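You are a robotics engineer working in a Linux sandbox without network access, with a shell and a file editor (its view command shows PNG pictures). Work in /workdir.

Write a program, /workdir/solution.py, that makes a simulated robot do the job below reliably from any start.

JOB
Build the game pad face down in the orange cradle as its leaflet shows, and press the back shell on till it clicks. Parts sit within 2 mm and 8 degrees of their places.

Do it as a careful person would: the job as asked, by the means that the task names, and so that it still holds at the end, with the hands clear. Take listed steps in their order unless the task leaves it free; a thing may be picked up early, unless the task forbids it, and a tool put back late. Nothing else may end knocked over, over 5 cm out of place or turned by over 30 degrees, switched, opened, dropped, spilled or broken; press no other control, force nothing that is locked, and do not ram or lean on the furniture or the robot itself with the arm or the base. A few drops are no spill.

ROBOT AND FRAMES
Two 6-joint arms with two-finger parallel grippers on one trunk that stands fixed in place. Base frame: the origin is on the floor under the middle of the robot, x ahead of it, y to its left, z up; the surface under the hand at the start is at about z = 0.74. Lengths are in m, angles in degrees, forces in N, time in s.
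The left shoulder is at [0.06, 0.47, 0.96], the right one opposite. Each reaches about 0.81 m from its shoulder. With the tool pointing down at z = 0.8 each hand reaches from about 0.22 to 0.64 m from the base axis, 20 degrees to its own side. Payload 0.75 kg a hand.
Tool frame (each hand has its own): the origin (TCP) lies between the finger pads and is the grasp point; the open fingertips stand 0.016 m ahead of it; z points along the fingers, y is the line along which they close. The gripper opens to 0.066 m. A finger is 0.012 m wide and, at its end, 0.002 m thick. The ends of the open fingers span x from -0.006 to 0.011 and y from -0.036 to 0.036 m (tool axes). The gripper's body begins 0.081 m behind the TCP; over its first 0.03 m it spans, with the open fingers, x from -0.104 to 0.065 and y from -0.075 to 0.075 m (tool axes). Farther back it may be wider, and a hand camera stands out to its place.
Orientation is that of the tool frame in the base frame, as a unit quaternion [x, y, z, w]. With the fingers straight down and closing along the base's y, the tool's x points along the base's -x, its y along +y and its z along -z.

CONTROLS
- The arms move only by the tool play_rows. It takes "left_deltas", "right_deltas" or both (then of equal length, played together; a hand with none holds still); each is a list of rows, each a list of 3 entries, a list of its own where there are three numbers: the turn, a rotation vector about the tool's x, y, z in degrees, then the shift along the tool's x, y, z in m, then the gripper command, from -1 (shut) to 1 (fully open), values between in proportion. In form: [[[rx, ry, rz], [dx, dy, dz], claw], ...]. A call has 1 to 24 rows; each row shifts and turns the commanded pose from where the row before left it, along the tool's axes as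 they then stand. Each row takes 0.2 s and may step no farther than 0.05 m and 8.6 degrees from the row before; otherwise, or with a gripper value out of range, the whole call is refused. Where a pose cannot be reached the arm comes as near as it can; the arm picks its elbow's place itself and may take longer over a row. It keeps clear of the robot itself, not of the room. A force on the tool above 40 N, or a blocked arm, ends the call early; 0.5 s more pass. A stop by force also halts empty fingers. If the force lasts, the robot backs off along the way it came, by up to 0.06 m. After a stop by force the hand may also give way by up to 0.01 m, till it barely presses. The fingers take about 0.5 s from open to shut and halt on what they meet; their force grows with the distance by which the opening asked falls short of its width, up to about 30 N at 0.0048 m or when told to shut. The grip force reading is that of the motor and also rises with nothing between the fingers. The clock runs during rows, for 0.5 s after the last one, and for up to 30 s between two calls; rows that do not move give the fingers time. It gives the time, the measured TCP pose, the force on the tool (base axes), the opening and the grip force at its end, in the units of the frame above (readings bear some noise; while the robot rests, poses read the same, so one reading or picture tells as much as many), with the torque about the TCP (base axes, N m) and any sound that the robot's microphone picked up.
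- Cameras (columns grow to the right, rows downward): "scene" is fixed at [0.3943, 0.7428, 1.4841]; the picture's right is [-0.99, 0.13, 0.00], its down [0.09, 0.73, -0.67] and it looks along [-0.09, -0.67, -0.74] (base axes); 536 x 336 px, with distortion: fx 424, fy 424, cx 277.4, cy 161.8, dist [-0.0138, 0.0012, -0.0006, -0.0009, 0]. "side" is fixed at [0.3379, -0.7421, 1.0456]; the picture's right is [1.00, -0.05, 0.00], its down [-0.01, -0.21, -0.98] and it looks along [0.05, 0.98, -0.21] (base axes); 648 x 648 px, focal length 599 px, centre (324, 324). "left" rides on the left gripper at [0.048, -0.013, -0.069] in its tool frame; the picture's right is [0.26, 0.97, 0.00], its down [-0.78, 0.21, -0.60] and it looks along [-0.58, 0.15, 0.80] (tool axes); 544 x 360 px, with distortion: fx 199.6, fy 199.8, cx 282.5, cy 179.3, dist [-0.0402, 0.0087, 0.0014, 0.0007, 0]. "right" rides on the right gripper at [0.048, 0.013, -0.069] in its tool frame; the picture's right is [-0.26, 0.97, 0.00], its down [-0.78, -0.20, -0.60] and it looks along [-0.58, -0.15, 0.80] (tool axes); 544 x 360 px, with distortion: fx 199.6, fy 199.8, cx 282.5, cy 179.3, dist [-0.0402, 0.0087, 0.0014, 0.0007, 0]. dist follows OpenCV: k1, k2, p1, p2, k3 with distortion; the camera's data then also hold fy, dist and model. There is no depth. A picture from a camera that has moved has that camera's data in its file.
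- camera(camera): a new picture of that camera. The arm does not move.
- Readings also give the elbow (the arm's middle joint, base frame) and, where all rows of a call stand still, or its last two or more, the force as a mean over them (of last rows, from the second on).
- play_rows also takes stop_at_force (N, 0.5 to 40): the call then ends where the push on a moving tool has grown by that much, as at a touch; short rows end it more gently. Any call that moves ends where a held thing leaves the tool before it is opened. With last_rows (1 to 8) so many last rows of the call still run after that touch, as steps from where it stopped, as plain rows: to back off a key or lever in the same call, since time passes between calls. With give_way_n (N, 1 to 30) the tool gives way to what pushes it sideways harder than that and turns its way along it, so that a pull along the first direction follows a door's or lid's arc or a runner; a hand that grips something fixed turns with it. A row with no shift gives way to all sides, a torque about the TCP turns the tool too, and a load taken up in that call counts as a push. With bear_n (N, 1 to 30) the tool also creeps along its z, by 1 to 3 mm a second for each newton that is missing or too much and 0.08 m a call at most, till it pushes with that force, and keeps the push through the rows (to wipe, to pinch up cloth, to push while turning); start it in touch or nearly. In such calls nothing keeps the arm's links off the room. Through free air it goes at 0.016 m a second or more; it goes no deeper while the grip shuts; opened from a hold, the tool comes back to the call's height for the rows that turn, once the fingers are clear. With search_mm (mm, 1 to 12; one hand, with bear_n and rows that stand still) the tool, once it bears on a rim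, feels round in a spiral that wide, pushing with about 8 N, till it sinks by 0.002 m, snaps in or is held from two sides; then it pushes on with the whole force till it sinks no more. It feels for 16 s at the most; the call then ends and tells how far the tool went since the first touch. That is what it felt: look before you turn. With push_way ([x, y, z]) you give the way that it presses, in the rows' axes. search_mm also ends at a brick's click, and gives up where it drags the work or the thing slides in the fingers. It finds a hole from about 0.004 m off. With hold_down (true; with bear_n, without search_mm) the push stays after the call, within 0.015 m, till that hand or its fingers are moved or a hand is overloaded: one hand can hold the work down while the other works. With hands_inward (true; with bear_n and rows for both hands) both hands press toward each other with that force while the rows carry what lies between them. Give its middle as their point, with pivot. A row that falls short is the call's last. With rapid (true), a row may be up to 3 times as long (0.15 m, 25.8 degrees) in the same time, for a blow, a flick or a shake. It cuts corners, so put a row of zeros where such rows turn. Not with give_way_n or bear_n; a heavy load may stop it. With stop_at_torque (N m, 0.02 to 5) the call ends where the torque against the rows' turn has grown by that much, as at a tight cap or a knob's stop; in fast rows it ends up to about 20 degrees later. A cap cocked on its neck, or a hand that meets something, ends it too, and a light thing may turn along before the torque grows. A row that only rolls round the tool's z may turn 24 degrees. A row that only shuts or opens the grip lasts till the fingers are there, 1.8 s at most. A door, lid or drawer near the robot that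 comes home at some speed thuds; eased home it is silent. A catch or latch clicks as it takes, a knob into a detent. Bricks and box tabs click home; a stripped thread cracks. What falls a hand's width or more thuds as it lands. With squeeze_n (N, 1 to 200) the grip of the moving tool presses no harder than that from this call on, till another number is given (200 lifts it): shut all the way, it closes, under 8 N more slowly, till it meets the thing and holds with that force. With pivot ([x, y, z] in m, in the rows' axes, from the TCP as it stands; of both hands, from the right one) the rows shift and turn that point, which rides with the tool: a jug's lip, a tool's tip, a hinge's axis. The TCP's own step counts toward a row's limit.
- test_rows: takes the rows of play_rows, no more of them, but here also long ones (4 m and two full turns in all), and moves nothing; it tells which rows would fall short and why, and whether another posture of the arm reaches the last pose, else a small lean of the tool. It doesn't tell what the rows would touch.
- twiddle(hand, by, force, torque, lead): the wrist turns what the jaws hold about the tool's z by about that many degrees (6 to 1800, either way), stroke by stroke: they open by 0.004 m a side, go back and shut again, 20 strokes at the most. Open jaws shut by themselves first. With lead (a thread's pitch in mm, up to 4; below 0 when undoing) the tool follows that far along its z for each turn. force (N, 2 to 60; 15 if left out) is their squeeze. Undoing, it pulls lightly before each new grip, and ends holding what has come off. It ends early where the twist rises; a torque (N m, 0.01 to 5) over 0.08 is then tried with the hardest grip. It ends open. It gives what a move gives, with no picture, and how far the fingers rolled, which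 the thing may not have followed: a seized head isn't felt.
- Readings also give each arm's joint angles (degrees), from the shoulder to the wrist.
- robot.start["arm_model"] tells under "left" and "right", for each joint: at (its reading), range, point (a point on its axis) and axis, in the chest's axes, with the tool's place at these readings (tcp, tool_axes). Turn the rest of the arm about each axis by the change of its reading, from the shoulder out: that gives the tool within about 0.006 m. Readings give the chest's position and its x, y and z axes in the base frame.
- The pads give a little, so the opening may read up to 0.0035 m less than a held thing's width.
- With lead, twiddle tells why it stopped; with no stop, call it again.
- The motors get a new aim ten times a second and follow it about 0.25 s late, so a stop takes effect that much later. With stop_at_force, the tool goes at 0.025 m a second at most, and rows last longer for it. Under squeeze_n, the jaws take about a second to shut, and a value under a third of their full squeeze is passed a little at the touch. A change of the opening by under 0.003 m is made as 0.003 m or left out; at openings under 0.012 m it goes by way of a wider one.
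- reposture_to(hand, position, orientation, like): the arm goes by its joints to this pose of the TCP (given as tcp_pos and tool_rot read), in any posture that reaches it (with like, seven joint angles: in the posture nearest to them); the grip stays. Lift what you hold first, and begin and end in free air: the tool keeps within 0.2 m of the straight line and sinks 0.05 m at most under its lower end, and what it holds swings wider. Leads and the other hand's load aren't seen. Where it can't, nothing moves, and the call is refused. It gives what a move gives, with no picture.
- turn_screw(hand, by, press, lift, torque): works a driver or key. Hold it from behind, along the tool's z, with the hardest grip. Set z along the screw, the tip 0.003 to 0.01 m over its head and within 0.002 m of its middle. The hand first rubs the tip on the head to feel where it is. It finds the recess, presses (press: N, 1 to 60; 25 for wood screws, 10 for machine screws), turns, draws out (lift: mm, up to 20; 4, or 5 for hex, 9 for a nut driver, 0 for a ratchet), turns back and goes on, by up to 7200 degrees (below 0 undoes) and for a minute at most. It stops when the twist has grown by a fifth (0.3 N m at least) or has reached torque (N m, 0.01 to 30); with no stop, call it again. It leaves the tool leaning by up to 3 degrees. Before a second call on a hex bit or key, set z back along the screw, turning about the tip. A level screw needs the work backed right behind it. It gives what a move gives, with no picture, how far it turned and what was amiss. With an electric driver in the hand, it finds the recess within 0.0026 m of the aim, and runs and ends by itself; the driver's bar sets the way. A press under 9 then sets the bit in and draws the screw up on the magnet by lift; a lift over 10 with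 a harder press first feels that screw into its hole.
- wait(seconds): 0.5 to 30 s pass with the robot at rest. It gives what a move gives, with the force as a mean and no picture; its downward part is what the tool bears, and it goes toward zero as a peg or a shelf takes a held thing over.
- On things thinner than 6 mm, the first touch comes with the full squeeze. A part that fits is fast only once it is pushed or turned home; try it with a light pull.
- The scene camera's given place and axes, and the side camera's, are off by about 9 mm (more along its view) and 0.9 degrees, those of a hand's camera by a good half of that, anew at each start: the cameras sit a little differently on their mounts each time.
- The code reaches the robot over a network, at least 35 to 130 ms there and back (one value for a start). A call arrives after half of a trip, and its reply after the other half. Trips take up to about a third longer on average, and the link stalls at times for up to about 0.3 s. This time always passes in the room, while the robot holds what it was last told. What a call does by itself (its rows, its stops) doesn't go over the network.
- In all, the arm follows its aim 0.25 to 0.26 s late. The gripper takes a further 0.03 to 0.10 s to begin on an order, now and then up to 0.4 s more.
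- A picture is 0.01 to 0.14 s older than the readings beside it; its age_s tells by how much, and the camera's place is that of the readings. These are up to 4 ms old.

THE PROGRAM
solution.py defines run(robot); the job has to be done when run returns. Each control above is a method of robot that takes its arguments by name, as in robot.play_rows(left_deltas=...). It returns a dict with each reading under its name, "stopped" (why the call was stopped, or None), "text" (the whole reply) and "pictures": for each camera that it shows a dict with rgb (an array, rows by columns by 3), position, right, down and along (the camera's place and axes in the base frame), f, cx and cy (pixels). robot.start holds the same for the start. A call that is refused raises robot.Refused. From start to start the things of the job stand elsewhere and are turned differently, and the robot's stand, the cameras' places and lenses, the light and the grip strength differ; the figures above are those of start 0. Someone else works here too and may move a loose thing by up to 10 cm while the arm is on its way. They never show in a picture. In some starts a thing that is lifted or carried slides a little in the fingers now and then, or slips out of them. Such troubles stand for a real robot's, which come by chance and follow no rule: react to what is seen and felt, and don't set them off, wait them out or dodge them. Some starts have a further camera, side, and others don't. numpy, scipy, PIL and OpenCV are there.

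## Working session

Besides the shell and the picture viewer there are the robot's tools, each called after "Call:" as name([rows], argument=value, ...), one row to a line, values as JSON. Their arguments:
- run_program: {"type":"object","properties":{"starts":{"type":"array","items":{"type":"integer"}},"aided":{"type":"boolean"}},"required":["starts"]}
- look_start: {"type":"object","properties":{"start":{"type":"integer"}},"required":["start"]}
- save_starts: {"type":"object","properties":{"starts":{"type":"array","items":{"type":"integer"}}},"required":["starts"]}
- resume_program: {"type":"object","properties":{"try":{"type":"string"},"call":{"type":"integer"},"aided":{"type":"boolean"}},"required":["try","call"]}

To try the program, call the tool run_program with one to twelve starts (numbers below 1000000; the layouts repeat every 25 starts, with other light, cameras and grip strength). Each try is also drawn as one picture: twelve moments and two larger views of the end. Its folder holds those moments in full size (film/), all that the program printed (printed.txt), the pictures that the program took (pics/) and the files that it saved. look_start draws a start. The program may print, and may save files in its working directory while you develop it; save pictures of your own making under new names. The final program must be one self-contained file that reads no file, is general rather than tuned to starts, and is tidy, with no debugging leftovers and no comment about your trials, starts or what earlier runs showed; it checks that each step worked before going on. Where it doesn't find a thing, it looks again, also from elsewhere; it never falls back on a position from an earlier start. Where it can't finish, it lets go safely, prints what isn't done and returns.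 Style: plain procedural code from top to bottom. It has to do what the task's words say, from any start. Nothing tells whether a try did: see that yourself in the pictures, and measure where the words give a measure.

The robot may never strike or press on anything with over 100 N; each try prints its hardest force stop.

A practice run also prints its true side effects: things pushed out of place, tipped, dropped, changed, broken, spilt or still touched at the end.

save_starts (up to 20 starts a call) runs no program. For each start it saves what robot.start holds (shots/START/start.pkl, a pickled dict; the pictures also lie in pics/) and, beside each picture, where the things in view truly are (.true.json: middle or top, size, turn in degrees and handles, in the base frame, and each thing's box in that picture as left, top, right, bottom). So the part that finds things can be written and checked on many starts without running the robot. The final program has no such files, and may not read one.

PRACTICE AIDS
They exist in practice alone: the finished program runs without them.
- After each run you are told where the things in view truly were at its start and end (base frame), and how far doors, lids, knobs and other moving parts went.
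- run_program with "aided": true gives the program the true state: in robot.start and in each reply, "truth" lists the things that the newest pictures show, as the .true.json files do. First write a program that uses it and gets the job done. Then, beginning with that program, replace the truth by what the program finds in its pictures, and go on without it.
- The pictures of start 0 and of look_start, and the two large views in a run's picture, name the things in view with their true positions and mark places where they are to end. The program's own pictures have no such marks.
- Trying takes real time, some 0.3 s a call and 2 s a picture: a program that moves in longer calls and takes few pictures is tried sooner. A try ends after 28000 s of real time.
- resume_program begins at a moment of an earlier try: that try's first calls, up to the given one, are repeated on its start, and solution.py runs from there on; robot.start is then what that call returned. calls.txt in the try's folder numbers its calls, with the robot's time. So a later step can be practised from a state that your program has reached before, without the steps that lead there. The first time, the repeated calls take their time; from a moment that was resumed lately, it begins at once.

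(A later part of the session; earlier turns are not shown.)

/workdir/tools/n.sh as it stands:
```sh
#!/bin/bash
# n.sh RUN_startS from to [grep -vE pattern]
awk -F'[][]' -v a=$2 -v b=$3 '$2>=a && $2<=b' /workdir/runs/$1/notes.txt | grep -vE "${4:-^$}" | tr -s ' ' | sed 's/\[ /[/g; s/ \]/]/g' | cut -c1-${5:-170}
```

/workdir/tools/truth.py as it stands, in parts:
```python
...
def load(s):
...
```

Call:
run_program(starts=[1,10,7,5,6,9], aided=true)

```text
start 1: the program ran to its end; ended at 590 s after 386 calls; force stops 0; side effects: none; picture: runs/017_start1/film.png
truly, at the start (base frame, m): front shell middle [0.358, 0.082, 0.752], turned -96.0 degrees; direction key middle [0.479, 0.237, 0.747], turned -80.0 degrees; pad button middle [0.227, -0.079, 0.747], turned 67.0 degrees; pad button middle [0.455, 0.12, 0.747], turned -156.0 degrees; pad button middle [0.354, -0.24, 0.747], turned 46.0 degrees; pad button middle [0.513, -0.125, 0.747], turned -52.0 degrees; menu key middle [0.323, 0.219, 0.747], turned 103.0 degrees; menu key middle [0.557, 0.007, 0.747], turned 53.0 degrees; direction contact pad middle [0.263, 0.099, 0.75], turned -70.0 degrees; button contact pad middle [0.279, 0.027, 0.75], turned -87.0 degrees; menu contact pad middle [0.247, -0.031, 0.742], turned -111.0 degrees; pad circuit board middle [0.265, -0.186, 0.753], turned -73.0 degrees; back shell middle [0.358, -0.111, 0.748], turned 88.0 degrees; pink cloth middle [0.466, 0.383, 0.759], its own corners [[0.438, 0.345, 0.741], [0.393, 0.415, 0.76], [0.396, 0.358, 0.757], [0.597, 0.32, 0.757]], 23% lying open; leaflet middle [0.729, 0.019, 0.873], turned -77.0 degrees; clock oscillator middle [0.415, -0.375, 0.751], turned -90.0 degrees
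truly, at the end (base frame, m): front shell middle [0.494, -0.062, 0.766], turned -121.0 degrees; direction key middle [0.464, -0.11, 0.77], turned 146.0 degrees; pad button middle [0.227, -0.079, 0.747], turned 67.0 degrees; pad button middle [0.455, 0.12, 0.747], turned -156.0 degrees; pad button middle [0.354, -0.24, 0.747], turned 46.0 degrees; pad button middle [0.513, -0.125, 0.747], turned -52.0 degrees; menu key middle [0.479, -0.064, 0.759], turned -121.0 degrees; menu key middle [0.489, -0.048, 0.76], turned 59.0 degrees; direction contact pad middle [0.263, 0.099, 0.75], turned -70.0 degrees; button contact pad middle [0.279, 0.027, 0.75], turned -87.0 degrees; menu contact pad middle [0.247, -0.031, 0.742], turned -111.0 degrees; pad circuit board middle [0.265, -0.186, 0.753], turned -73.0 degrees; back shell middle [0.358, -0.111, 0.748], turned 88.0 degrees; relay middle [0.415, -0.44, 0.758], turned -90.0 degrees; memory module middle [0.36, -0.535, 0.757], turned -90.0 degrees; clock oscillator middle [0.415, -0.375, 0.751], turned -90.0 degrees
Not done: direction key

start 10: the program ran to its end; ended at 1186 s after 784 calls; force stops 0; side effects: none; picture: runs/017_start10/film.png
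truly, at the start (base frame, m): front shell middle [0.365, 0.121, 0.752], turned -84.0 degrees; direction key middle [0.503, 0.241, 0.747], turned 47.0 degrees; pad button middle [0.547, -0.167, 0.747], turned 11.0 degrees; pad button middle [0.473, 0.186, 0.747], turned 175.0 degrees; pad button middle [0.538, -0.095, 0.747], turned -76.0 degrees; pad button middle [0.499, -0.12, 0.747], turned -124.0 degrees; menu key middle [0.56, 0.156, 0.747], turned -169.0 degrees; menu key middle [0.403, 0.353, 0.747], turned 153.0 degrees; direction contact pad middle [0.335, 0.258, 0.742], turned -112.0 degrees; button contact pad middle [0.286, 0.165, 0.742], turned -85.0 degrees; menu contact pad middle [0.255, 0.057, 0.747], turned -93.0 degrees; pad circuit board middle [0.248, -0.063, 0.751], turned -88.0 degrees; back shell middle [0.358, -0.09, 0.748], turned 84.0 degrees; clock oscillator middle [0.415, -0.275, 0.751], turned -90.0 degrees; program chip middle [0.47, -0.275, 0.749], turned -90.0 degrees; relay middle [0.415, -0.34, 0.758], turned -90.0 degrees
truly, at the end (base frame, m): front shell middle [0.463, 0.035, 0.763], turned -90.0 degrees; direction key middle [0.463, -0.01, 0.755], turned -90.0 degrees; pad button middle [0.473, 0.09, 0.755], turned 122.0 degrees; pad button middle [0.473, 0.07, 0.755], turned -140.0 degrees; pad button middle [0.452, 0.09, 0.755], turned -41.0 degrees; pad button middle [0.452, 0.07, 0.755], turned -169.0 degrees; menu key middle [0.452, 0.044, 0.755], turned -90.0 degrees; menu key middle [0.452, 0.025, 0.755], turned -90.0 degrees; direction contact pad middle [0.335, 0.258, 0.742], turned -112.0 degrees; button contact pad middle [0.286, 0.165, 0.742], turned -85.0 degrees; menu contact pad middle [0.255, 0.057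, 0.747], turned -93.0 degrees; pad circuit board middle [0.248, -0.063, 0.751], turned -88.0 degrees; back shell middle [0.358, -0.09, 0.748], turned 84.0 degrees; memory module middle [0.36, -0.435, 0.757], turned -90.0 degrees; memory module middle [0.415, -0.435, 0.757], turned -90.0 degrees; relay middle [0.415, -0.34, 0.758], turned -90.0 degrees
Not done: menu contact pad

start 7: the program ran to its end; ended at 483 s after 324 calls; force stops 0; side effects: none; picture: runs/017_start7/film.png
truly, at the start (base frame, m): front shell middle [0.351, 0.158, 0.752], turned 19.0 degrees; direction key middle [0.485, -0.361, 0.747], turned -176.0 degrees; pad button middle [0.209, -0.279, 0.747], turned 161.0 degrees; pad button middle [0.566, -0.163, 0.747], turned -123.0 degrees; pad button middle [0.311, -0.389, 0.747], turned -110.0 degrees; pad button middle [0.583, -0.205, 0.747], turned 19.0 degrees; menu key middle [0.463, 0.038, 0.747], turned 32.0 degrees; menu key middle [0.56, -0.11, 0.747], turned -171.0 degrees; direction contact pad middle [0.357, -0.013, 0.742], turned -128.0 degrees; button contact pad middle [0.359, -0.116, 0.742], turned -96.0 degrees; menu contact pad middle [0.261, -0.094, 0.748], turned -93.0 degrees; pad circuit board middle [0.258, -0.282, 0.753], turned -91.0 degrees; back shell middle [0.346, -0.256, 0.748], turned 94.0 degrees; clock oscillator middle [0.415, -0.475, 0.751], turned -90.0 degrees; program chip middle [0.47, -0.475, 0.749], turned -90.0 degrees; sound chip middle [0.525, -0.5, 0.749], turned -90.0 degrees
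truly, at the end (base frame, m): front shell middle [0.463, -0.165, 0.763], turned -90.0 degrees; direction key middle [0.463, -0.209, 0.755], turned -90.0 degrees; pad button middle [0.209, -0.279, 0.747], turned 161.0 degrees; pad button middle [0.566, -0.163, 0.747], turned -123.0 degrees; pad button middle [0.311, -0.389, 0.747], turned -110.0 degrees; pad button middle [0.583, -0.205, 0.747], turned 19.0 degrees; menu key middle [0.452, -0.174, 0.755], turned -91.0 degrees; menu key middle [0.452, -0.155, 0.755], turned 90.0 degrees; direction contact pad middle [0.357, -0.013, 0.742], turned -128.0 degrees; button contact pad middle [0.359, -0.116, 0.742], turned -96.0 degrees; menu contact pad middle [0.261, -0.094, 0.748], turned -93.0 degrees; pad circuit board middle [0.258, -0.282, 0.753], turned -91.0 degrees; back shell middle [0.346, -0.256, 0.748], turned 94.0 degrees; contact cleaner can middle [0.283, 0.515, 0.792], turned -90.0 degrees; grease pot middle [0.283, 0.577, 0.765], turned -90.0 degrees; clock oscillator middle [0.415, -0.475, 0.751], turned -90.0 degrees
Not done: orange button

start 5: the program ran to its end; ended at 976 s after 650 calls; force stops 0; side effects: none; picture: runs/017_start5/film.png
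truly, at the start (base frame, m): front shell middle [0.408, 0.096, 0.752], turned -88.0 degrees; direction key middle [0.51, 0.22, 0.747], turned 161.0 degrees; pad button middle [0.478, 0.159, 0.747], turned 6.0 degrees; pad button middle [0.347, -0.184, 0.747], turned -23.0 degrees; pad button middle [0.588, -0.01, 0.747], turned 59.0 degrees; pad button middle [0.62, -0.046, 0.747], turned 71.0 degrees; menu key middle [0.346, 0.267, 0.747], turned 76.0 degrees; menu key middle [0.48, 0.278, 0.747], turned 54.0 degrees; direction contact pad middle [0.324, 0.216, 0.749], turned -88.0 degrees; button contact pad middle [0.414, 0.223, 0.742], turned -84.0 degrees; menu contact pad middle [0.321, 0.12, 0.75], turned -64.0 degrees; pad circuit board middle [0.321, -0.061, 0.753], turned -97.0 degrees; back shell middle [0.428, -0.116, 0.748], turned -87.0 degrees; clock oscillator middle [0.465, -0.275, 0.751], turned -90.0 degrees; program chip middle [0.52, -0.275, 0.749], turned -90.0 degrees; relay middle [0.465, -0.34, 0.758], turned -90.0 degrees
truly, at the end (base frame, m): front shell middle [0.513, 0.036, 0.763], turned -90.0 degrees; direction key middle [0.514, -0.009, 0.755], turned 90.0 degrees; pad button middle [0.524, 0.091, 0.755], turned 42.0 degrees; pad button middle [0.524, 0.071, 0.755], turned 133.0 degrees; pad button middle [0.503, 0.088, 0.763], turned 128.0 degrees; pad button middle [0.62, -0.046, 0.747], turned 71.0 degrees; menu key middle [0.503, 0.026, 0.755], turned -90.0 degrees; menu key middle [0.503, 0.045, 0.755], turned 90.0 degrees; direction contact pad middle [0.324, 0.216, 0.749], turned -88.0 degrees; button contact pad middle [0.406, 0.141, 0.742], turned -93.0 degrees; menu contact pad middle [0.321, 0.12, 0.75], turned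 -64.0 degrees; pad circuit board middle [0.321, -0.061, 0.753], turned -97.0 degrees; back shell middle [0.428, -0.116, 0.748], turned -87.0 degrees; memory module middle [0.41, -0.435, 0.757], turned -90.0 degrees; memory module middle [0.465, -0.435, 0.757], turned -90.0 degrees; relay middle [0.465, -0.34, 0.758], turned -90.0 degrees
Not done: white button

start 6: the program ran to its end; ended at 226 s after 144 calls; force stops 0; side effects: none; picture: runs/017_start6/film.png
truly, at the start (base frame, m): front shell middle [0.535, 0.232, 0.752], turned 21.0 degrees; direction key middle [0.468, 0.078, 0.747], turned -91.0 degrees; pad button middle [0.383, -0.275, 0.747], turned 61.0 degrees; pad button middle [0.54, -0.142, 0.747], turned 48.0 degrees; pad button middle [0.578, -0.097, 0.747], turned 46.0 degrees; pad button middle [0.225, -0.093, 0.747], turned 88.0 degrees; menu key middle [0.224, 0.028, 0.747], turned -74.0 degrees; menu key middle [0.537, -0.003, 0.747], turned -136.0 degrees; direction contact pad middle [0.369, 0.004, 0.742], turned -74.0 degrees; button contact pad middle [0.297, 0.027, 0.748], turned -95.0 degrees; menu contact pad middle [0.254, -0.037, 0.747], turned -100.0 degrees; pad circuit board middle [0.274, -0.167, 0.753], turned -89.0 degrees; back shell middle [0.362, -0.127, 0.748], turned -76.0 degrees; clock oscillator middle [0.415, -0.375, 0.751], turned -90.0 degrees; program chip middle [0.47, -0.375, 0.749], turned -90.0 degrees; relay middle [0.415, -0.44, 0.758], turned -90.0 degrees
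truly, at the end (base frame, m): front shell middle [0.463, -0.065, 0.763], turned -90.0 degrees; direction key middle [0.468, 0.078, 0.747], turned -91.0 degrees; pad button middle [0.383, -0.275, 0.747], turned 61.0 degrees; pad button middle [0.54, -0.142, 0.747], turned 48.0 degrees; pad button middle [0.578, -0.097, 0.747], turned 46.0 degrees; pad button middle [0.225, -0.093, 0.747], turned 88.0 degrees; menu key middle [0.224, 0.028, 0.747], turned -74.0 degrees; menu key middle [0.453, -0.055, 0.755], turned -90.0 degrees; direction contact pad middle [0.369, 0.004, 0.742], turned -74.0 degrees; button contact pad middle [0.297, 0.027, 0.748], turned -95.0 degrees; menu contact pad middle [0.254, -0.037, 0.747], turned -100.0 degrees; pad circuit board middle [0.274, -0.167, 0.753], turned -89.0 degrees; back shell middle [0.362, -0.127, 0.748], turned -76.0 degrees; relay middle [0.415, -0.44, 0.758], turned -90.0 degrees; memory module middle [0.36, -0.535, 0.757], turned -90.0 degrees; clock oscillator middle [0.415, -0.375, 0.751], turned -90.0 degrees
Not done: second menu key

start 9: the program ran to its end; ended at 266 s after 171 calls; force stops 0; side effects: none; picture: runs/017_start9/film.png
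truly, at the start (base frame, m): front shell middle [0.431, 0.213, 0.752], turned -134.0 degrees; direction key middle [0.569, 0.163, 0.747], turned 116.0 degrees; pad button middle [0.342, -0.073, 0.747], turned 4.0 degrees; pad button middle [0.577, 0.045, 0.747], turned 65.0 degrees; pad button middle [0.561, -0.104, 0.747], turned -88.0 degrees; pad button middle [0.542, -0.265, 0.747], turned -11.0 degrees; menu key middle [0.602, 0.23, 0.747], turned 141.0 degrees; menu key middle [0.495, -0.207, 0.747], turned -45.0 degrees; direction contact pad middle [0.365, 0.057, 0.742], turned -116.0 degrees; button contact pad middle [0.293, 0.099, 0.748], turned -89.0 degrees; menu contact pad middle [0.26, -0.011, 0.742], turned -82.0 degrees; pad circuit board middle [0.246, -0.161, 0.75], turned -90.0 degrees; back shell middle [0.35, -0.2, 0.748], turned -96.0 degrees; pink cloth middle [0.466, 0.383, 0.759], its own corners [[0.438, 0.345, 0.741], [0.393, 0.415, 0.76], [0.396, 0.358, 0.757], [0.597, 0.32, 0.757]], 23% lying open; clock oscillator middle [0.415, -0.375, 0.751], turned -90.0 degrees; program chip middle [0.47, -0.375, 0.749], turned -90.0 degrees
truly, at the end (base frame, m): front shell middle [0.463, -0.065, 0.763], turned -90.0 degrees; direction key middle [0.569, 0.163, 0.747], turned 116.0 degrees; pad button middle [0.342, -0.073, 0.747], turned 4.0 degrees; pad button middle [0.577, 0.045, 0.747], turned 65.0 degrees; pad button middle [0.561, -0.104, 0.747], turned -88.0 degrees; pad button middle [0.542, -0.265, 0.747], turned -11.0 degrees; menu key middle [0.602, 0.23, 0.747], turned 141.0 degrees; menu key middle [0.446, -0.056, 0.763], turned -90.0 degrees; direction contact pad middle [0.365, 0.057, 0.742], turned -116.0 degrees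; button contact pad middle [0.293, 0.099, 0.748], turned -89.0 degrees; menu contact pad middle [0.26, -0.011, 0.742], turned -82.0 degrees; pad circuit board middle [0.246, -0.161, 0.75], turned -90.0 degrees; back shell middle [0.35, -0.2, 0.748], turned -96.0 degrees; relay middle [0.415, -0.44, 0.758], turned -90.0 degrees; memory module middle [0.36, -0.535, 0.757], turned -90.0 degrees; clock oscillator middle [0.415, -0.375, 0.751], turned -90.0 degrees
Not done: first menu key
```

```bash
cd /workdir; cat runs/017_*/notes.txt | grep TRIAL | awk '{k=($3~/menu/)?"menu":($3~/dir/)?"dir":"btn"; n[k" "$4]++; s[k" "$4]+=$5} END{for(k in n) print k, s[k]"/"n[k]}' | sort | paste - - - -; for d in runs/017_*; do echo -n "$d: "; grep TRIAL $d/notes.txt | awk '{if($3!=p){printf " %s ",substr($3,1,3);p=$3}; printf "%s",$5}'; echo; done; tools/n.sh 017_start9 40 170 "nudge|track|recog" 200 | head -40
```

```text
btn A 10/22	btn B 9/22	btn C 12/22	btn D 11/23
dir A 5/12	dir B 7/13	dir C 6/12	dir D 4/12
menu A 15/25	menu B 17/26	menu C 16/24	menu D 17/25
runs/017_start1:  fir 11100101 sec 101001101 dir 110111000000000000000000
runs/017_start10:  fir 11111001 sec 1011101000000000001 dir 11110111 ora 11111011 tea 01111111 whi 111100000000000000000000 pur 001000101
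runs/017_start5:  fir 11111111 sec 1111111001 dir 100011101 ora 11111111 tea 01111111 whi 110111100000000000000000
runs/017_start6:  fir 11111111
runs/017_start7:  fir 11111111 sec 11111111 dir 01011011
runs/017_start9:  fir 11000000000001
[41] peck [-0.14 -0.02 0.1 0.35 1.45 3.56] [-6.3, 7.0, 3.2]
[42] at seat [0.09 -0.11 0.15 0.72 1.59 2.42] [1.6, 4.0, 9.2]
[46] RESULT front shell True [-0.06 0.61 -0.17 -0.56 0.33 1.29] TRUE [463, -65, 763] y-90 t0
[48] RINGS ('orange', 'teal', 'white', 'purple') [[0.06, 1.92, 0.44, 1.04], [1.84, 0.07, 0.36, 0.78], [0.87, 0.68, 0.0, 0.44], [1.27, 0.79, 0.18, 0.07]]
[48] ===== first menu key t 66.70
[48] plan first menu key right (0, 0, 12.6, 90, 15) lean 10 cost 0.68 spot None q [32. 55. 59. -2. 76. -9.]
[51] plan first menu key right (0, 0, 12.6, 90, 15) lean -10 cost 0.22 spot None q [30. 41. 86. 4. 43. -17.]
[53] plan first menu key right (0, 0, 12.6, 90, 15) lean -10 cost 0.16 spot None q [30. 41. 86. 4. 43. -17.]
[60] closed 14.00 of 15.00 force 33.20 [-0.6, -0.5, 0.7]
[66] SLIP [-1.4 -0.55 -0.28] TRUE [451, -52, 776] y-90 t4
[72] TRIAL first_menu_key A 1 [1.66 -0.31 11.54] [1.66 -0.82 11.48] [1.53 -1.38 12.2] rub [-0.46 0.12 9.85] [-3.6, -5.0, 1.5] push [-0.76 0.94 9.76]
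[74] SLIP [-0.38 -0.13 0.03] TRUE [452, -54, 774] y-92 t4
[79] TRIAL first_menu_key D 1 [1.44 -0.49 12.25] [1.14 -0.89 11.71] [1.06 -1.14 12.07] rub [-0.57 0.06 9.78] [-1.0, -1.9, 1.0] push [0.41 0.34 7.07]
[81] SLIP [-0.29 -1.24 -0.33] TRUE [451, -56, 774] y-93 t5
[86] TRIAL first_menu_key B 0 [0.45 -0.94 12.49] [1.12 -3.87 21.93] [1.12 -3.87 21.93] rub [-1.27 -0.34 18.63] [-9.4, -10.1, 11.0] push [-1.27 -0.34 18.63]
[88] SLIP [-2.3 2.03 -1.58] TRUE [452, -54, 765] y-93 t7
[93] TRIAL first_menu_key C 0 [0.52 2.5 15.35] [0.69 2.51 15.28] [1.42 5.22 12.51] rub [1.54 5.54 12.12] [-0.8, -3.1, 3.1] push [1.54 5.54 12.12]
[95] SLIP [0.01 -0. 0.] TRUE [452, -55, 768] y-96 t11
[100] TRIAL first_menu_key D 0 [1.01 -3.13 13.66] [0.71 -3.04 13.9] [0.92 -2.61 12.78] rub [-1.2 -1.47 12.86] [-4.9, -7.4, 4.6] push [-1.2 -1.47 12.86]
[102] SLIP [-1.53 -2.47 1.24] TRUE [442, -53, 770] y-98 t14
[107] TRIAL first_menu_key B 0 [1.47 -2.04 16.59] [0.54 -3.8 17.98] [0.54 -3.8 17.98] rub [-1.82 -1.17 17.69] [-7.4, -8.6, 10.3] push [-1.82 -1.17 17.69]
[109] SLIP [0.09 1.45 -0.36] TRUE [448, -53, 768] y-97 t10
[114] TRIAL first_menu_key C 0 [-0.11 -1.86 17.59] [0.29 -1.37 17.01] [0.29 -1.37 17.01] rub [-2.6 0.96 17.] [-3.7, -6.6, 9.5] push [-2.6 0.96 17.]
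[116] SLIP [0. 0. 0.] TRUE [449, -54, 768] y-97 t10
[121] TRIAL first_menu_key A 0 [-0.01 -0.23 17.26] [-0.06 -0.2 17.17] [-0.06 -0.2 17.17] rub [-0.42 2.79 15.3] [0.9, 1.7, 9.3] push [-0.42 2.79 15.3]
[123] SLIP [0. 0. 0.] TRUE [450, -55, 768] y-97 t9
[128] TRIAL first_menu_key A 0 [2.58 1.51 16.26] [2.11 1.66 15.91] [2.11 1.66 15.91] rub [-0.32 2.21 15.08] [-1.2, -2.4, 7.9] push [-0.32 2.21 15.08]
[130] SLIP [-0. -0. -0.] TRUE [450, -55, 767] y-97 t10
[135] TRIAL first_menu_key C 0 [2.2 1.36 16.37] [1.98 1.29 16.2] [1.98 1.29 16.2] rub [1.11 2.32 15.11] [-3.5, -7.4, 8.9] push [1.11 2.32 15.11]
[137] SLIP [0.47 7.7 -1.95] TRUE [450, -58, 767] y-98 t10
[142] TRIAL first_menu_key D 0 [3.58 1.42 14.5] [3.64 1.36 14.36] [4.32 2.93 12.74] rub [1.72 3.23 12.47] [-0.6, -5.6, 4.7] push [1.72 3.23 12.47]
[144] SLIP [-0. 0.02 -0.] TRUE [449, -58, 768] y-99 t17
[149] TRIAL first_menu_key B 0 [1.68 -2.27 13.55] [1.74 -2.56 13.6] [1.9 -2.34 12.75] rub [0.2 -2.14 13.17] [-4.4, -6.5, 5.6] push [0.2 -2.14 13.17]
[151] SLIP [-0. 0.01 -0.] TRUE [443, -55, 770] y-100 t18
[156] TRIAL first_menu_key D 0 [0.17 -1.23 13.45] [0.05 -1.33 13.39] [0.13 -1.38 12.71] rub [-2.78 -1.85 12.73] [-2.0, -3.4, 4.3] push [-2.78 -1.85 12.73]
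[158] SLIP [1.86 19.16 -2.29] TRUE [444, -51, 769] y-99 t19
[164] TRIAL first_menu_key A 1 [1.61 -1.52 10.52] [0.54 -0.94 10.38] [-0.65 -5.97 11.99] rub [-1.25 -0.95 9.14] [-1.0, -1.7, 1.4] push [-1.29 -1.81 6.7]
[165] at seat [0.19 0.05 0.1 -0.3 -0.27 6.05] [0.3, 1.8, 1.3]
[169] RESULT first menu key False [0. 0. 0. 0. 0. 0.] TRUE [446, -56, 763] y-90 t99
```

```bash
cd /workdir && export OMP_NUM_THREADS=1 OPENBLAS_NUM_THREADS=1; tools/n.sh 017_start9 0 0; tools/n.sh 017_start9 49 92 "nudge|TRIAL|plan" 200; python tools/see.py 017_start9 v/a.png 4 330 55:first:gm40 62:first:gm50 66:first:gm60 70:first:gm60 77:first:gm60 81:first:gm60 85:first:rgm60 85:front:gm10
```

```text
[0] eye left 1.00 0.84 [0.87 0.92 0.96]
[0] eye right 0.95 0.82 [0.88 0.92 0.93]
[51] recognise first menu key s1.00 q0.64 n83 t0.01 d0.14 [0.4 -0.04 3. -0.1 -1.09 1.12]
[51] recognise first menu key s1.00 q0.64 n85 t0.01 d0.14 [0.37 -0.04 -11.87 -0.37 -1.02 1.1]
[51] recognise first menu key s0.99 q0.63 n85 t0.01 d0.14 [-0.42 0.06 17.72 -0.2 1.06 1.1]
[53] track first menu key s0.95 q0.65 n83 t0.01 d0.14 [0.8 0.15 0.35 0.26 -0.42 0.95]
[55] track first menu key s0.93 q0.49 n97 t0.01 d0.11 [1.67 -0.33 -0.35 -0.35 0.81 -0.04]
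[60] closed 14.00 of 15.00 force 33.20 [-0.6, -0.5, 0.7]
[62] track cradle s0.88 q0.50 n730 t0.00 d0.20 [0.19 -0.55 -0.14 0.37 1.48 -1.07]
[62] track front shell s0.90 q0.66 n613 t0.01 d0.20 [-0.35 -1.4 0.58 0.86 -0.67 -2.1]
[62] track first menu key s0.95 q0.55 n59 t0.00 d0.11 [-3.78 1.61 1.93 0.38 2.32 -3.44]
[62] track first menu key s0.97 q0.65 n59 t0.01 d0.11 [-4.4 0.74 0.73 0.41 2.99 -4.36]
[64] track cradle s0.89 q0.58 n727 t0.00 d0.15 [-0.5 0.11 0.09 -0.16 1.23 0.44]
[64] track front shell s0.93 q0.67 n1078 t0.02 d0.14 [-0.69 0.04 0.33 0.24 -0.66 -0.61]
[64] track first menu key s0.98 q0.61 n60 t0.00 d0.11 [1.5 0.97 1.43 0.4 1.31 -1.17]
[66] track cradle s0.84 q0.52 n754 t0.00 d0.14 [-1.05 0.12 -0.2 -0.53 -0.44 0.17]
[66] track front shell s0.91 q0.62 n1045 t0.02 d0.13 [-0.35 -0.04 0.1 0.19 -0.28 -0.54]
[66] track first menu key s0.94 q0.36 n58 t0.00 d0.11 [0.71 2.18 1.21 -0.6 0.22 -0.18]
[66] SLIP [-1.4 -0.55 -0.28] TRUE [451, -52, 776] y-90 t4
[70] track cradle s0.86 q0.52 n772 t0.00 d0.13 [-0.76 0.08 -0.14 0.11 -0.49 0.39]
[70] track front shell s0.89 q0.56 n1027 t0.02 d0.12 [-0.33 0.02 0.12 0. -0.24 -0.28]
[70] track first menu key s0.74 q0.41 n32 t0.01 d0.11 [-2.1 1.29 1.14 -0.39 -1.08 0.48]
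[74] track cradle s0.84 q0.53 n742 t0.00 d0.13 [-0.61 0.06 -0.12 -0.08 -0.11 -0.3]
[74] track front shell s0.89 q0.57 n1026 t0.02 d0.13 [-0.29 0.06 -0.02 -0.27 -0.39 -0.36]
[74] track first menu key s0.88 q0.24 n46 t0.01 d0.11 [0.26 0.6 0.15 -0.17 0.09 -0.14]
[74] SLIP [-0.38 -0.13 0.03] TRUE [452, -54, 774] y-92 t4
[77] track cradle s0.85 q0.56 n751 t0.00 d0.13 [-0.5 0.01 -0.04 -0.33 -0.38 0.77]
[77] track front shell s0.88 q0.55 n1014 t0.02 d0.12 [-0.39 0.05 0.02 -0.19 -0.46 0.06]
[77] track first menu key s0.82 q0.32 n53 t0.01 d0.11 [-1.18 0.81 1.71 -0.38 -0.66 0.29]
[81] track cradle s0.87 q0.52 n756 t0.00 d0.13 [-0.57 0.23 -0.16 -1.18 0.67 -1.24]
[81] track front shell s0.90 q0.58 n1034 t0.02 d0.12 [-0.41 -0.05 0.09 0.03 0.19 -0.52]
[81] track first menu key s0.94 q0.44 n58 t0.00 d0.11 [1.78 0.67 1.06 0.14 0.82 -0.42]
[81] SLIP [-0.29 -1.24 -0.33] TRUE [451, -56, 774] y-93 t5
[85] track cradle s0.81 q0.47 n704 t0.00 d0.13 [-0.59 0.24 -0.13 0.75 -1.37 1.28]
[85] track front shell s0.87 q0.55 n1000 t0.02 d0.12 [-0.1 0.26 0.15 -0.55 0.09 0.86]
[85] track first menu key s0.73 q0.39 n46 t0.00 d0.11 [10.28 -1.91 -0.74 -0.12 0.25 1.24]
[85] track first menu key s0.77 q0.60 n62 t0.00 d0.10 [-0.9 1.61 2.06 1.4 2.01 6.62]
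[88] track cradle s0.84 q0.49 n748 t0.00 d0.13 [-0.44 -0.04 0.01 0.06 0.1 0.28]
[88] track front shell s0.87 q0.54 n1006 t0.02 d0.12 [-0.21 0.16 -0.19 -0.15 -0.2 0.01]
[88] track first menu key s0.81 q0.57 n54 t0.01 d0.11 [-1.65 2.98 2.82 1.44 6.78 -7.05]
[88] track first menu key s0.85 q0.57 n55 t0.01 d0.11 [-2.04 3.38 3.51 1.4 6.99 -7.3]
[88] SLIP [-2.3 2.03 -1.58] TRUE [452, -54, 765] y-93 t7
[92] track cradle s0.85 q0.44 n752 t0.00 d0.13 [-0.56 -0.03 0.03 0.23 -0.08 0.31]
[92] track front shell s0.86 q0.50 n980 t0.02 d0.12 [4.76 0.23 0.02 0.76 -0.66 2.71]
[92] track first menu key s0.70 q0.46 n42 t0.18 d0.10 [5.28 -0.4 0.21 -1.67 -3.08 4.34]
[92] track first menu key s0.53 q0.37 n52 t0.00 d0.09 [2.96 8.59 11.16 -3.36 -6.15 6.32]
```

View /workdir/v/a.png

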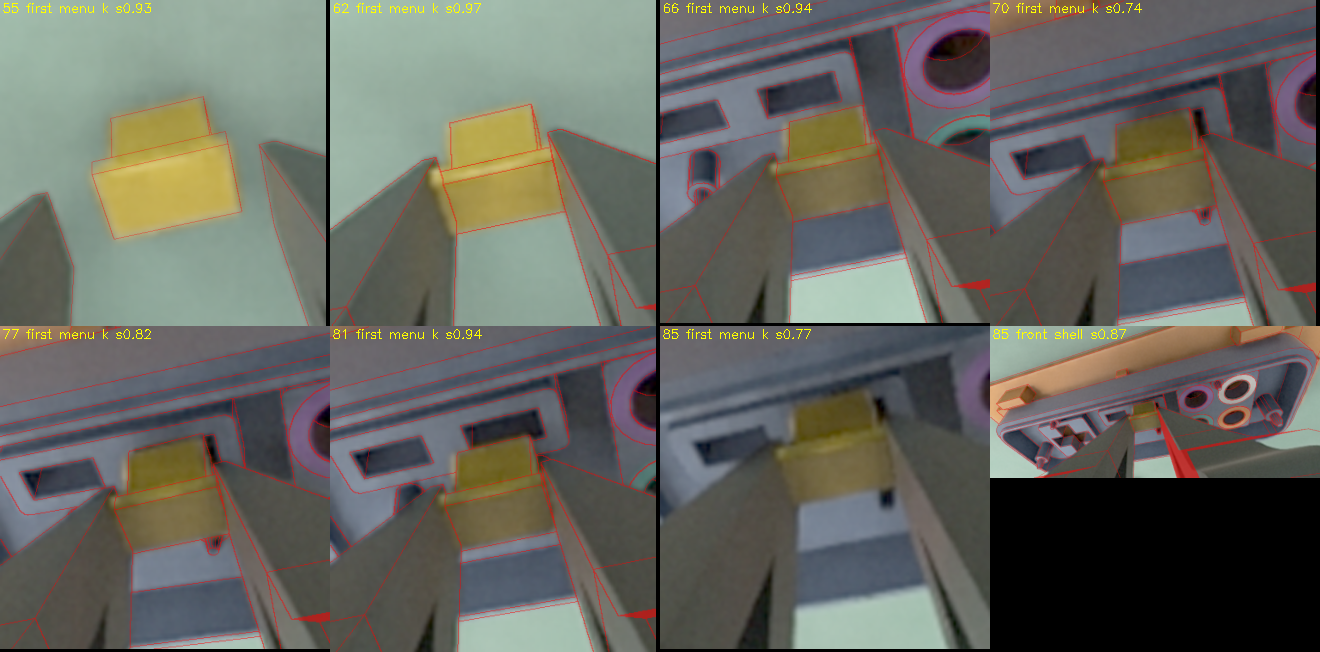

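```bash
cd /workdir && f(){ grep -A$3 "===== $2" runs/$1/notes.txt | grep -vE "nudge|track (cradle|front)|recog" | tr -s ' ' | sed 's/\[ /[/g; s/ \]/]/g' | cut -c1-175; }; f 017_start5 white 150 | tail -32; echo; f 017_start6 second 300 | head -24; echo;  f 017_start7 orange 300 | head -20
```

```text
[496] SLIP [-0.32 5.07 -0.18] TRUE [503, 91, 770] y83 t6
[499] track white button s0.93 q0.68 n40 t0.00 d0.10 [0.03 0.63 1.16 0.12 0.09 -0.21]
[500] TRIAL white_button B 0 [-2.05 -1.46 11.48] [-2.03 -1.35 11.66] [-2.53 -1.55 11.93] rub [0.83 1.23 13.11] [-2.4, -3.1, 5.1] push [0.83 1.23 13.11]
[502] track white button s0.89 q0.54 n49 t0.01 d0.09 [-1.82 1.66 -0.45 -3.44 -1.86 1.41]
[502] SLIP [0.3 1.61 -0.65] TRUE [505, 92, 773] y84 t12
[505] track white button s0.60 q0.42 n33 t0.01 d0.09 [2.75 3.26 1.86 -1.12 -0.36 1.18]
[505] track white button s0.46 q0.13 n32 t0.00 d0.08 [12.24 -4.22 5.58 -8.87 -5.5 3.45]
[507] TRIAL white_button D 1 [-0.86 -1.68 12.8] [-0.98 -1.87 12.91] [-0.57 -1.71 12.63] rub [0.23 0.43 9.83] [-1.9, -5.1, 1.3] push [0.35 0.85 8.34]
[509] track white button s0.78 q0.56 n46 t0.01 d0.10 [-3.87 3.88 0.04 0. -0.17 0.71]
[509] SLIP [0.69 5.06 -0.33] TRUE [504, 91, 773] y84 t18
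[512] track white button s0.96 q0.68 n23 t0.01 d0.09 [-0.94 0.23 -0.13 -0. -0.43 -0.08]
[514] TRIAL white_button B 1 [-1.86 -0.58 13.34] [-1.72 -0.44 13.41] [-1.37 -0.28 13.09] rub [0.88 0.48 10.06] [-2.7, -2.3, 2.3] push [1. 1.05 9.02]
[516] track white button s0.83 q0.63 n40 t0.01 d0.09 [-3.07 1.85 -2.85 -2.94 -1.87 0.15]
[516] SLIP [2.64 0.98 -0.3] TRUE [504, 91, 771] y84 t13
[519] track white button s0.84 q0.49 n32 t0.01 d0.09 [-1.7 4.43 -0.38 -1.69 -0.81 -0.18]
[521] TRIAL white_button A 1 [-1.58 -1.38 12.76] [-1.92 -1.5 12.7] [-1.87 -1.49 12.59] rub [0.79 0.44 9.15] [-3.3, -4.4, 3.5] push [1.32 0.93 9.16]
[523] track white button s0.78 q0.47 n49 t0.01 d0.09 [-2.59 5.4 -0.11 -3.2 -1.76 -0.36]
[523] SLIP [-0.06 2.76 -0.07] TRUE [505, 92, 771] y87 t15
[527] track white button s0.70 q0.49 n30 t0.01 d0.09 [-0.99 3.87 -0.26 -1.46 -0.01 -0.2]
[529] TRIAL white_button C 1 [-2.2 -0.76 12.25] [-2.82 -0.75 12.04] [-2.81 -0.75 12.11] rub [-0.59 0.61 9.79] [-3.7, -4.9, 4.9] push [-0.22 0.62 9.72]
[531] track white button s0.68 q0.55 n36 t0.01 d0.09 [-1.48 3.65 0.39 -1.06 -0.54 -0.46]
[531] SLIP [-0.43 2.05 0.24] TRUE [504, 91, 771] y86 t11
[534] track white button s0.71 q0.44 n34 t0.01 d0.09 [-1.65 2.81 -0.71 -1.33 -0.33 -0.28]
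[536] TRIAL white_button D 0 [-1.9 -1.95 11.83] [-2.33 -1.96 11.73] [-2.34 -1.96 11.89] rub [0.11 0.71 10.27] [-5.6, -7.2, 3.6] push [0.19 1.19 11.11]
[538] track white button s0.83 q0.62 n50 t0.01 d0.09 [-1.38 5.32 0.75 -2.9 -1.57 -0.42]
[538] SLIP [-1.26 3.21 0.1] TRUE [504, 93, 772] y87 t12
[541] track white button s0.94 q0.70 n47 t0.01 d0.09 [-0.41 1.37 0.12 -1.13 -0.49 -0.03]
[542] TRIAL white_button C 0 [-1.28 -1.28 12.93] [-1.57 -1.25 13.19] [-1.85 -1.39 12.92] rub [1.47 0.79 14.43] [-3.7, -6.4, 6.8] push [1.47 0.79 14.43]
[544] track white button s0.87 q0.62 n52 t0.01 d0.09 [-0.64 1.88 -0.09 -1.13 -0.52 -0.19]
[544] SLIP [-0.06 1.01 0.09] TRUE [506, 93, 774] y85 t8
[547] track white button s0.83 q0.62 n50 t0.01 d0.09 [-0.42 2.18 0.15 -1.15 -0.43 -0.27]
[548] TRIAL white_button B 0 [0.42 -0.75 17.79] [-0.05 -0.83 17.72] [-0.05 -0.83 17.72] rub [2.7 1.73 19.11] [-1.9, -3.2, 7.6] push [2.7 1.73 19.11]

[110] ===== second menu key t 176.10
[110] plan second menu key right (0, 0, 12.6, 0, 9.4) lean 0 cost 0.22 spot None q [72. 49. 71. 0. 61. -34.]
[112] plan second menu key right (0, 0, 12.6, 0, 9.4) lean 0 cost 0.14 spot None q [72. 50. 69. 0. 61. -32.]
[113] STOP None
[116] STOP None
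[116] plan second menu key right (0, 0, 12.6, 0, 9.4) lean 0 cost 0.01 spot None q [72. 50. 69. 0. 61. -32.]
[119] STOP None
[122] STOP None
[122] plan second menu key right (0, 0, 12.6, 0, 9.4) lean 0 cost 0.01 spot None q [72. 50. 69. 0. 61. -32.]
[125] STOP None
[128] STOP None
[128] plan second menu key right (0, 0, 12.6, 0, 9.4) lean 0 cost 0.02 spot None q [72. 50. 69. 0. 61. -32.]
[131] STOP None
[134] STOP None
[134] plan second menu key right (0, 0, 12.6, 0, 9.4) lean 0 cost 0.01 spot None q [72. 50. 69. 0. 61. -32.]
[137] STOP None
[140] STOP None
[144] real 206.86 cpu 23.69

[274] ===== orange button t 415.30
[274] plan orange button right (0, 0, 13.4, 0, 15) lean 19 cost 1.01 spot None q [47. 22. 130. 6. 47. 8.]
[276] plan orange button right (0, 0, 13.4, 0, 15) lean 19 cost 0.70 spot None q [48. 22. 130. 5. 47. 7.]
[278] track orange button s1.00 q0.72 n69 t0.00 d0.13 [-0. 0.23 0.24 1.47 -0.02 3.98]
[278] plan orange button right (0, 0, 13.4, 0, 15) lean 19 cost 0.56 spot None q [48. 22. 129. 4. 47. 7.]
[279] STOP None
[280] track orange button s1.00 q0.73 n78 t0.00 d0.12 [-0.05 0.11 -0.07 -0.09 0.45 3.93]
[282] plan orange button right (0, 0, 13.4, 0, 15) lean 19 cost 0.58 spot None q [48. 22. 129. 5. 47. 7.]
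[286] plan orange button right (0, 0, 13.4, 0, 15) lean 19 cost 0.74 spot None q [49. 22. 130. 4. 47. 5.]
[288] track orange button s1.00 q0.73 n67 t0.00 d0.14 [-0. 0.18 1.65 1.45 0.06 3.51]
[288] plan orange button right (0, 0, 13.4, 0, 15) lean 19 cost 0.61 spot None q [49. 22. 129. 4. 48. 5.]
[289] STOP None
[290] track orange button s1.00 q0.71 n73 t0.00 d0.13 [0.01 0.22 -0.87 0.16 0.28 2.93]
[292] plan orange button right (0, 0, 13.4, 0, 15) lean 19 cost 0.58 spot None q [49. 22. 129. 4. 48. 5.]
[296] plan orange button right (0, 0, 13.4, 0, 15) lean 19 cost 0.69 spot None q [49. 22. 129. 3. 48. 5.]
[298] track orange button s1.00 q0.75 n70 t0.00 d0.14 [-0.02 0.18 0.06 0.75 0.4 3.58]
[298] plan orange button right (0, 0, 13.4, 0, 15) lean 19 cost 0.61 spot None q [49. 22. 129. 3. 48. 5.]
[299] STOP None
[300] track orange button s1.00 q0.74 n70 t0.00 d0.13 [-0.03 0.22 -0.2 0.38 0.3 3.23]
[302] plan orange button right (0, 0, 13.4, 0, 15) lean 19 cost 0.57 spot None q [49. 22. 129. 3. 48. 5.]
```

```bash
cd /workdir && export OMP_NUM_THREADS=1 OPENBLAS_NUM_THREADS=1; cat > tools/call.py <<'E'
import pickle,sys
L=pickle.load(open(f'/workdir/runs/{sys.argv[1]}/log.pkl','rb'))
for c in sys.argv[2:]:
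    n,k,r=L['calls'][int(c)-1];h='left' if 'left_deltas' in k or k.get('hand')=='left' else 'right'
    print(c,n,{a:(len(b) if 'delta' in a else b) for a,b in k.items()},r if isinstance(r,str) else ' | '.join(l for l in r['text'].split('\n') if not l.startswith(('time','chest','left_' if h=='right' else 'right_',h+'_moment',h+'_tool',h+'_elbow',h+'_gripper_f')))[:520])
E
python tools/call.py 017_start6 113 116; python tools/call.py 017_start7 279 281; tools/n.sh 017_start6 111 116; grep -E "SLIP|plan|closed|track white" runs/017_start5/notes.txt | awk -F'[][]' '$2>455 && $2<497' | tr -s ' ' | cut -c1-150;  python tools/see.py 017_start5 v/a.png 4 330 480:white:gm60 489:white:gm60 496:white:gm60 509:white:gm60 516:white:gm60 523:white:rgm60 531:white:gm60 544:white:gm60; python tools/see.py 017_start7 v/b.png 2 500 276 280
```

```text
113 play_rows {'right_deltas': 8} right_tcp_pos: [0.2224, 0.0313, 0.822] | right_contact_force: [-0.9, -5.1, 2.5] | right_gripper_width: 0.0656 | right_joint angles: [70.5, 43.9, 0.0, 68.3, 4.3, 68.5, -31.8] | right hand out of reach, approached as far as the arm can: row 6 (row 6: the arm would meet the robot's body; short by 0.008 m and 0.0 degrees) | right joints allow a turn about the tool's z of: [10.0, -140.0]
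116 play_rows {'right_deltas': 9} right_tcp_pos: [0.222, 0.0315, 0.8234] | right_contact_force: [0.8, -1.2, 1.7] | right_gripper_width: 0.0656 | right_joint angles: [70.6, 43.7, 0.0, 68.4, 4.1, 68.3, -31.6] | right hand out of reach, approached as far as the arm can: row 7 (row 7: the arm would meet the robot's body; short by 0.007 m and 0.0 degrees) | right joints allow a turn about the tool's z of: [10.0, -140.0]
279 play_rows {'right_deltas': 5} right_tcp_pos: [0.2178, -0.2692, 0.7864] | right_contact_force: [1.0, 0.2, 1.7] | right_gripper_width: 0.023 | right_joint angles: [47.6, 18.8, 0.0, 127.7, 7.0, 52.5, 7.5] | right hand out of reach, approached as far as the arm can: row 3 (row 3: the arm would meet the robot's body; short by 0.004 m and 0.0 degrees) | right joints allow a turn about the tool's z of: [160.0, -180.0]
281 play_rows {'right_deltas': 4} right_tcp_pos: [0.2091, -0.2742, 0.7618] | right_contact_force: [0.4, -0.6, 1.1] | right_gripper_width: 0.023 | right_joint angles: [48.0, 22.6, 0.0, 129.4, 7.9, 47.7, 7.2] | right joints allow a turn about the tool's z of: [160.0, -10.0]
[112] recognise second menu key s0.98 q0.67 n61 t0.02 d0.17 [-0. -0.14 -1.52 -0.92 -0.15 1.13]
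[112] recognise second menu key s0.97 q0.67 n61 t0.02 d0.17 [-0.01 0.13 13.34 0.8 -0.45 1.12]
[112] recognise second menu key s1.00 q0.68 n64 t0.02 d0.17 [-0.01 -0.13 -16.29 -0.96 0.11 1.16]
[112] plan second menu key right (0, 0, 12.6, 0, 9.4) lean 0 cost 0.14 spot None q [72. 50. 69. 0. 61. -32.]
[113] STOP None
[116] STOP None
[116] plan second menu key right (0, 0, 12.6, 0, 9.4) lean 0 cost 0.01 spot None q [72. 50. 69. 0. 61. -32.]
[460] plan white button right (0, 0, 13.4, 0, 15) lean 40 cost 5.30 spot None q [ 37. 63. 53. 24. 28. 145.]
[464] plan white button right (0, 0, 13.4, 0, 15) lean -46 cost 5.82 spot None q [ 47. 65. 51. -46. 31. 63.]
[466] plan white button right (0, 0, 13.4, 0, 15) lean -40 cost 5.73 spot None q [ 43. 64. 50. -19. 29. 28.]
[468] track white button s0.89 q0.62 n85 t0.02 d0.13 [ 0.16 -0.23 -7.04 -3.35 -1.12 2.4 ]
[468] plan white button right (0, 0, 13.4, 0, 15) lean -40 cost 5.59 spot None q [ 44. 64. 49. -26. 31. 38.]
[470] track white button s0.78 q0.64 n85 t0.02 d0.11 [-0.18 -0.16 -4.36 -1.55 -0.72 1.02]
[474] closed 13.70 of 15.00 force 28.10 [-5.6, -5.1, 1.5]
[476] track white button s1.00 q0.74 n73 t0.01 d0.10 [ 0.41 -0.47 -0.12 0.04 0.19 0.28]
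[478] track white button s0.91 q0.58 n63 t0.02 d0.10 [-0.56 -0.38 0.21 -1.7 -0.93 0.95]
[480] track white button s0.94 q0.76 n67 t0.01 d0.10 [ 0.2 0.27 -1.53 -0.54 -0.13 0.37]
[480] SLIP [0.36 0.11 0.94] TRUE [503, 92, 770] y82 t1
[484] track white button s0.95 q0.88 n42 t0.00 d0.10 [ 0.01 -0.01 -0.68 -0.31 -0.09 0.2 ]
[488] track white button s0.91 q0.73 n69 t0.01 d0.10 [-7.41 9.8 -0.5 -1.49 -1.23 -0.36]
[488] track white button s0.89 q0.75 n65 t0.01 d0.10 [-7.61 9.98 1.73 -1.52 -1.27 -0.36]
[488] SLIP [ 0.45 12.47 -1.52] TRUE [504, 90, 770] y85 t14
[492] track white button s0.87 q0.66 n40 t0.01 d0.10 [ 2.5 -2.83 0.43 -0.94 -0.21 0.83]
[496] track white button s0.95 q0.70 n61 t0.01 d0.10 [-2.82 4.68 0.69 0.74 0.34 -0.48]
[496] SLIP [-0.32 5.07 -0.18] TRUE [503, 91, 770] y83 t6
```

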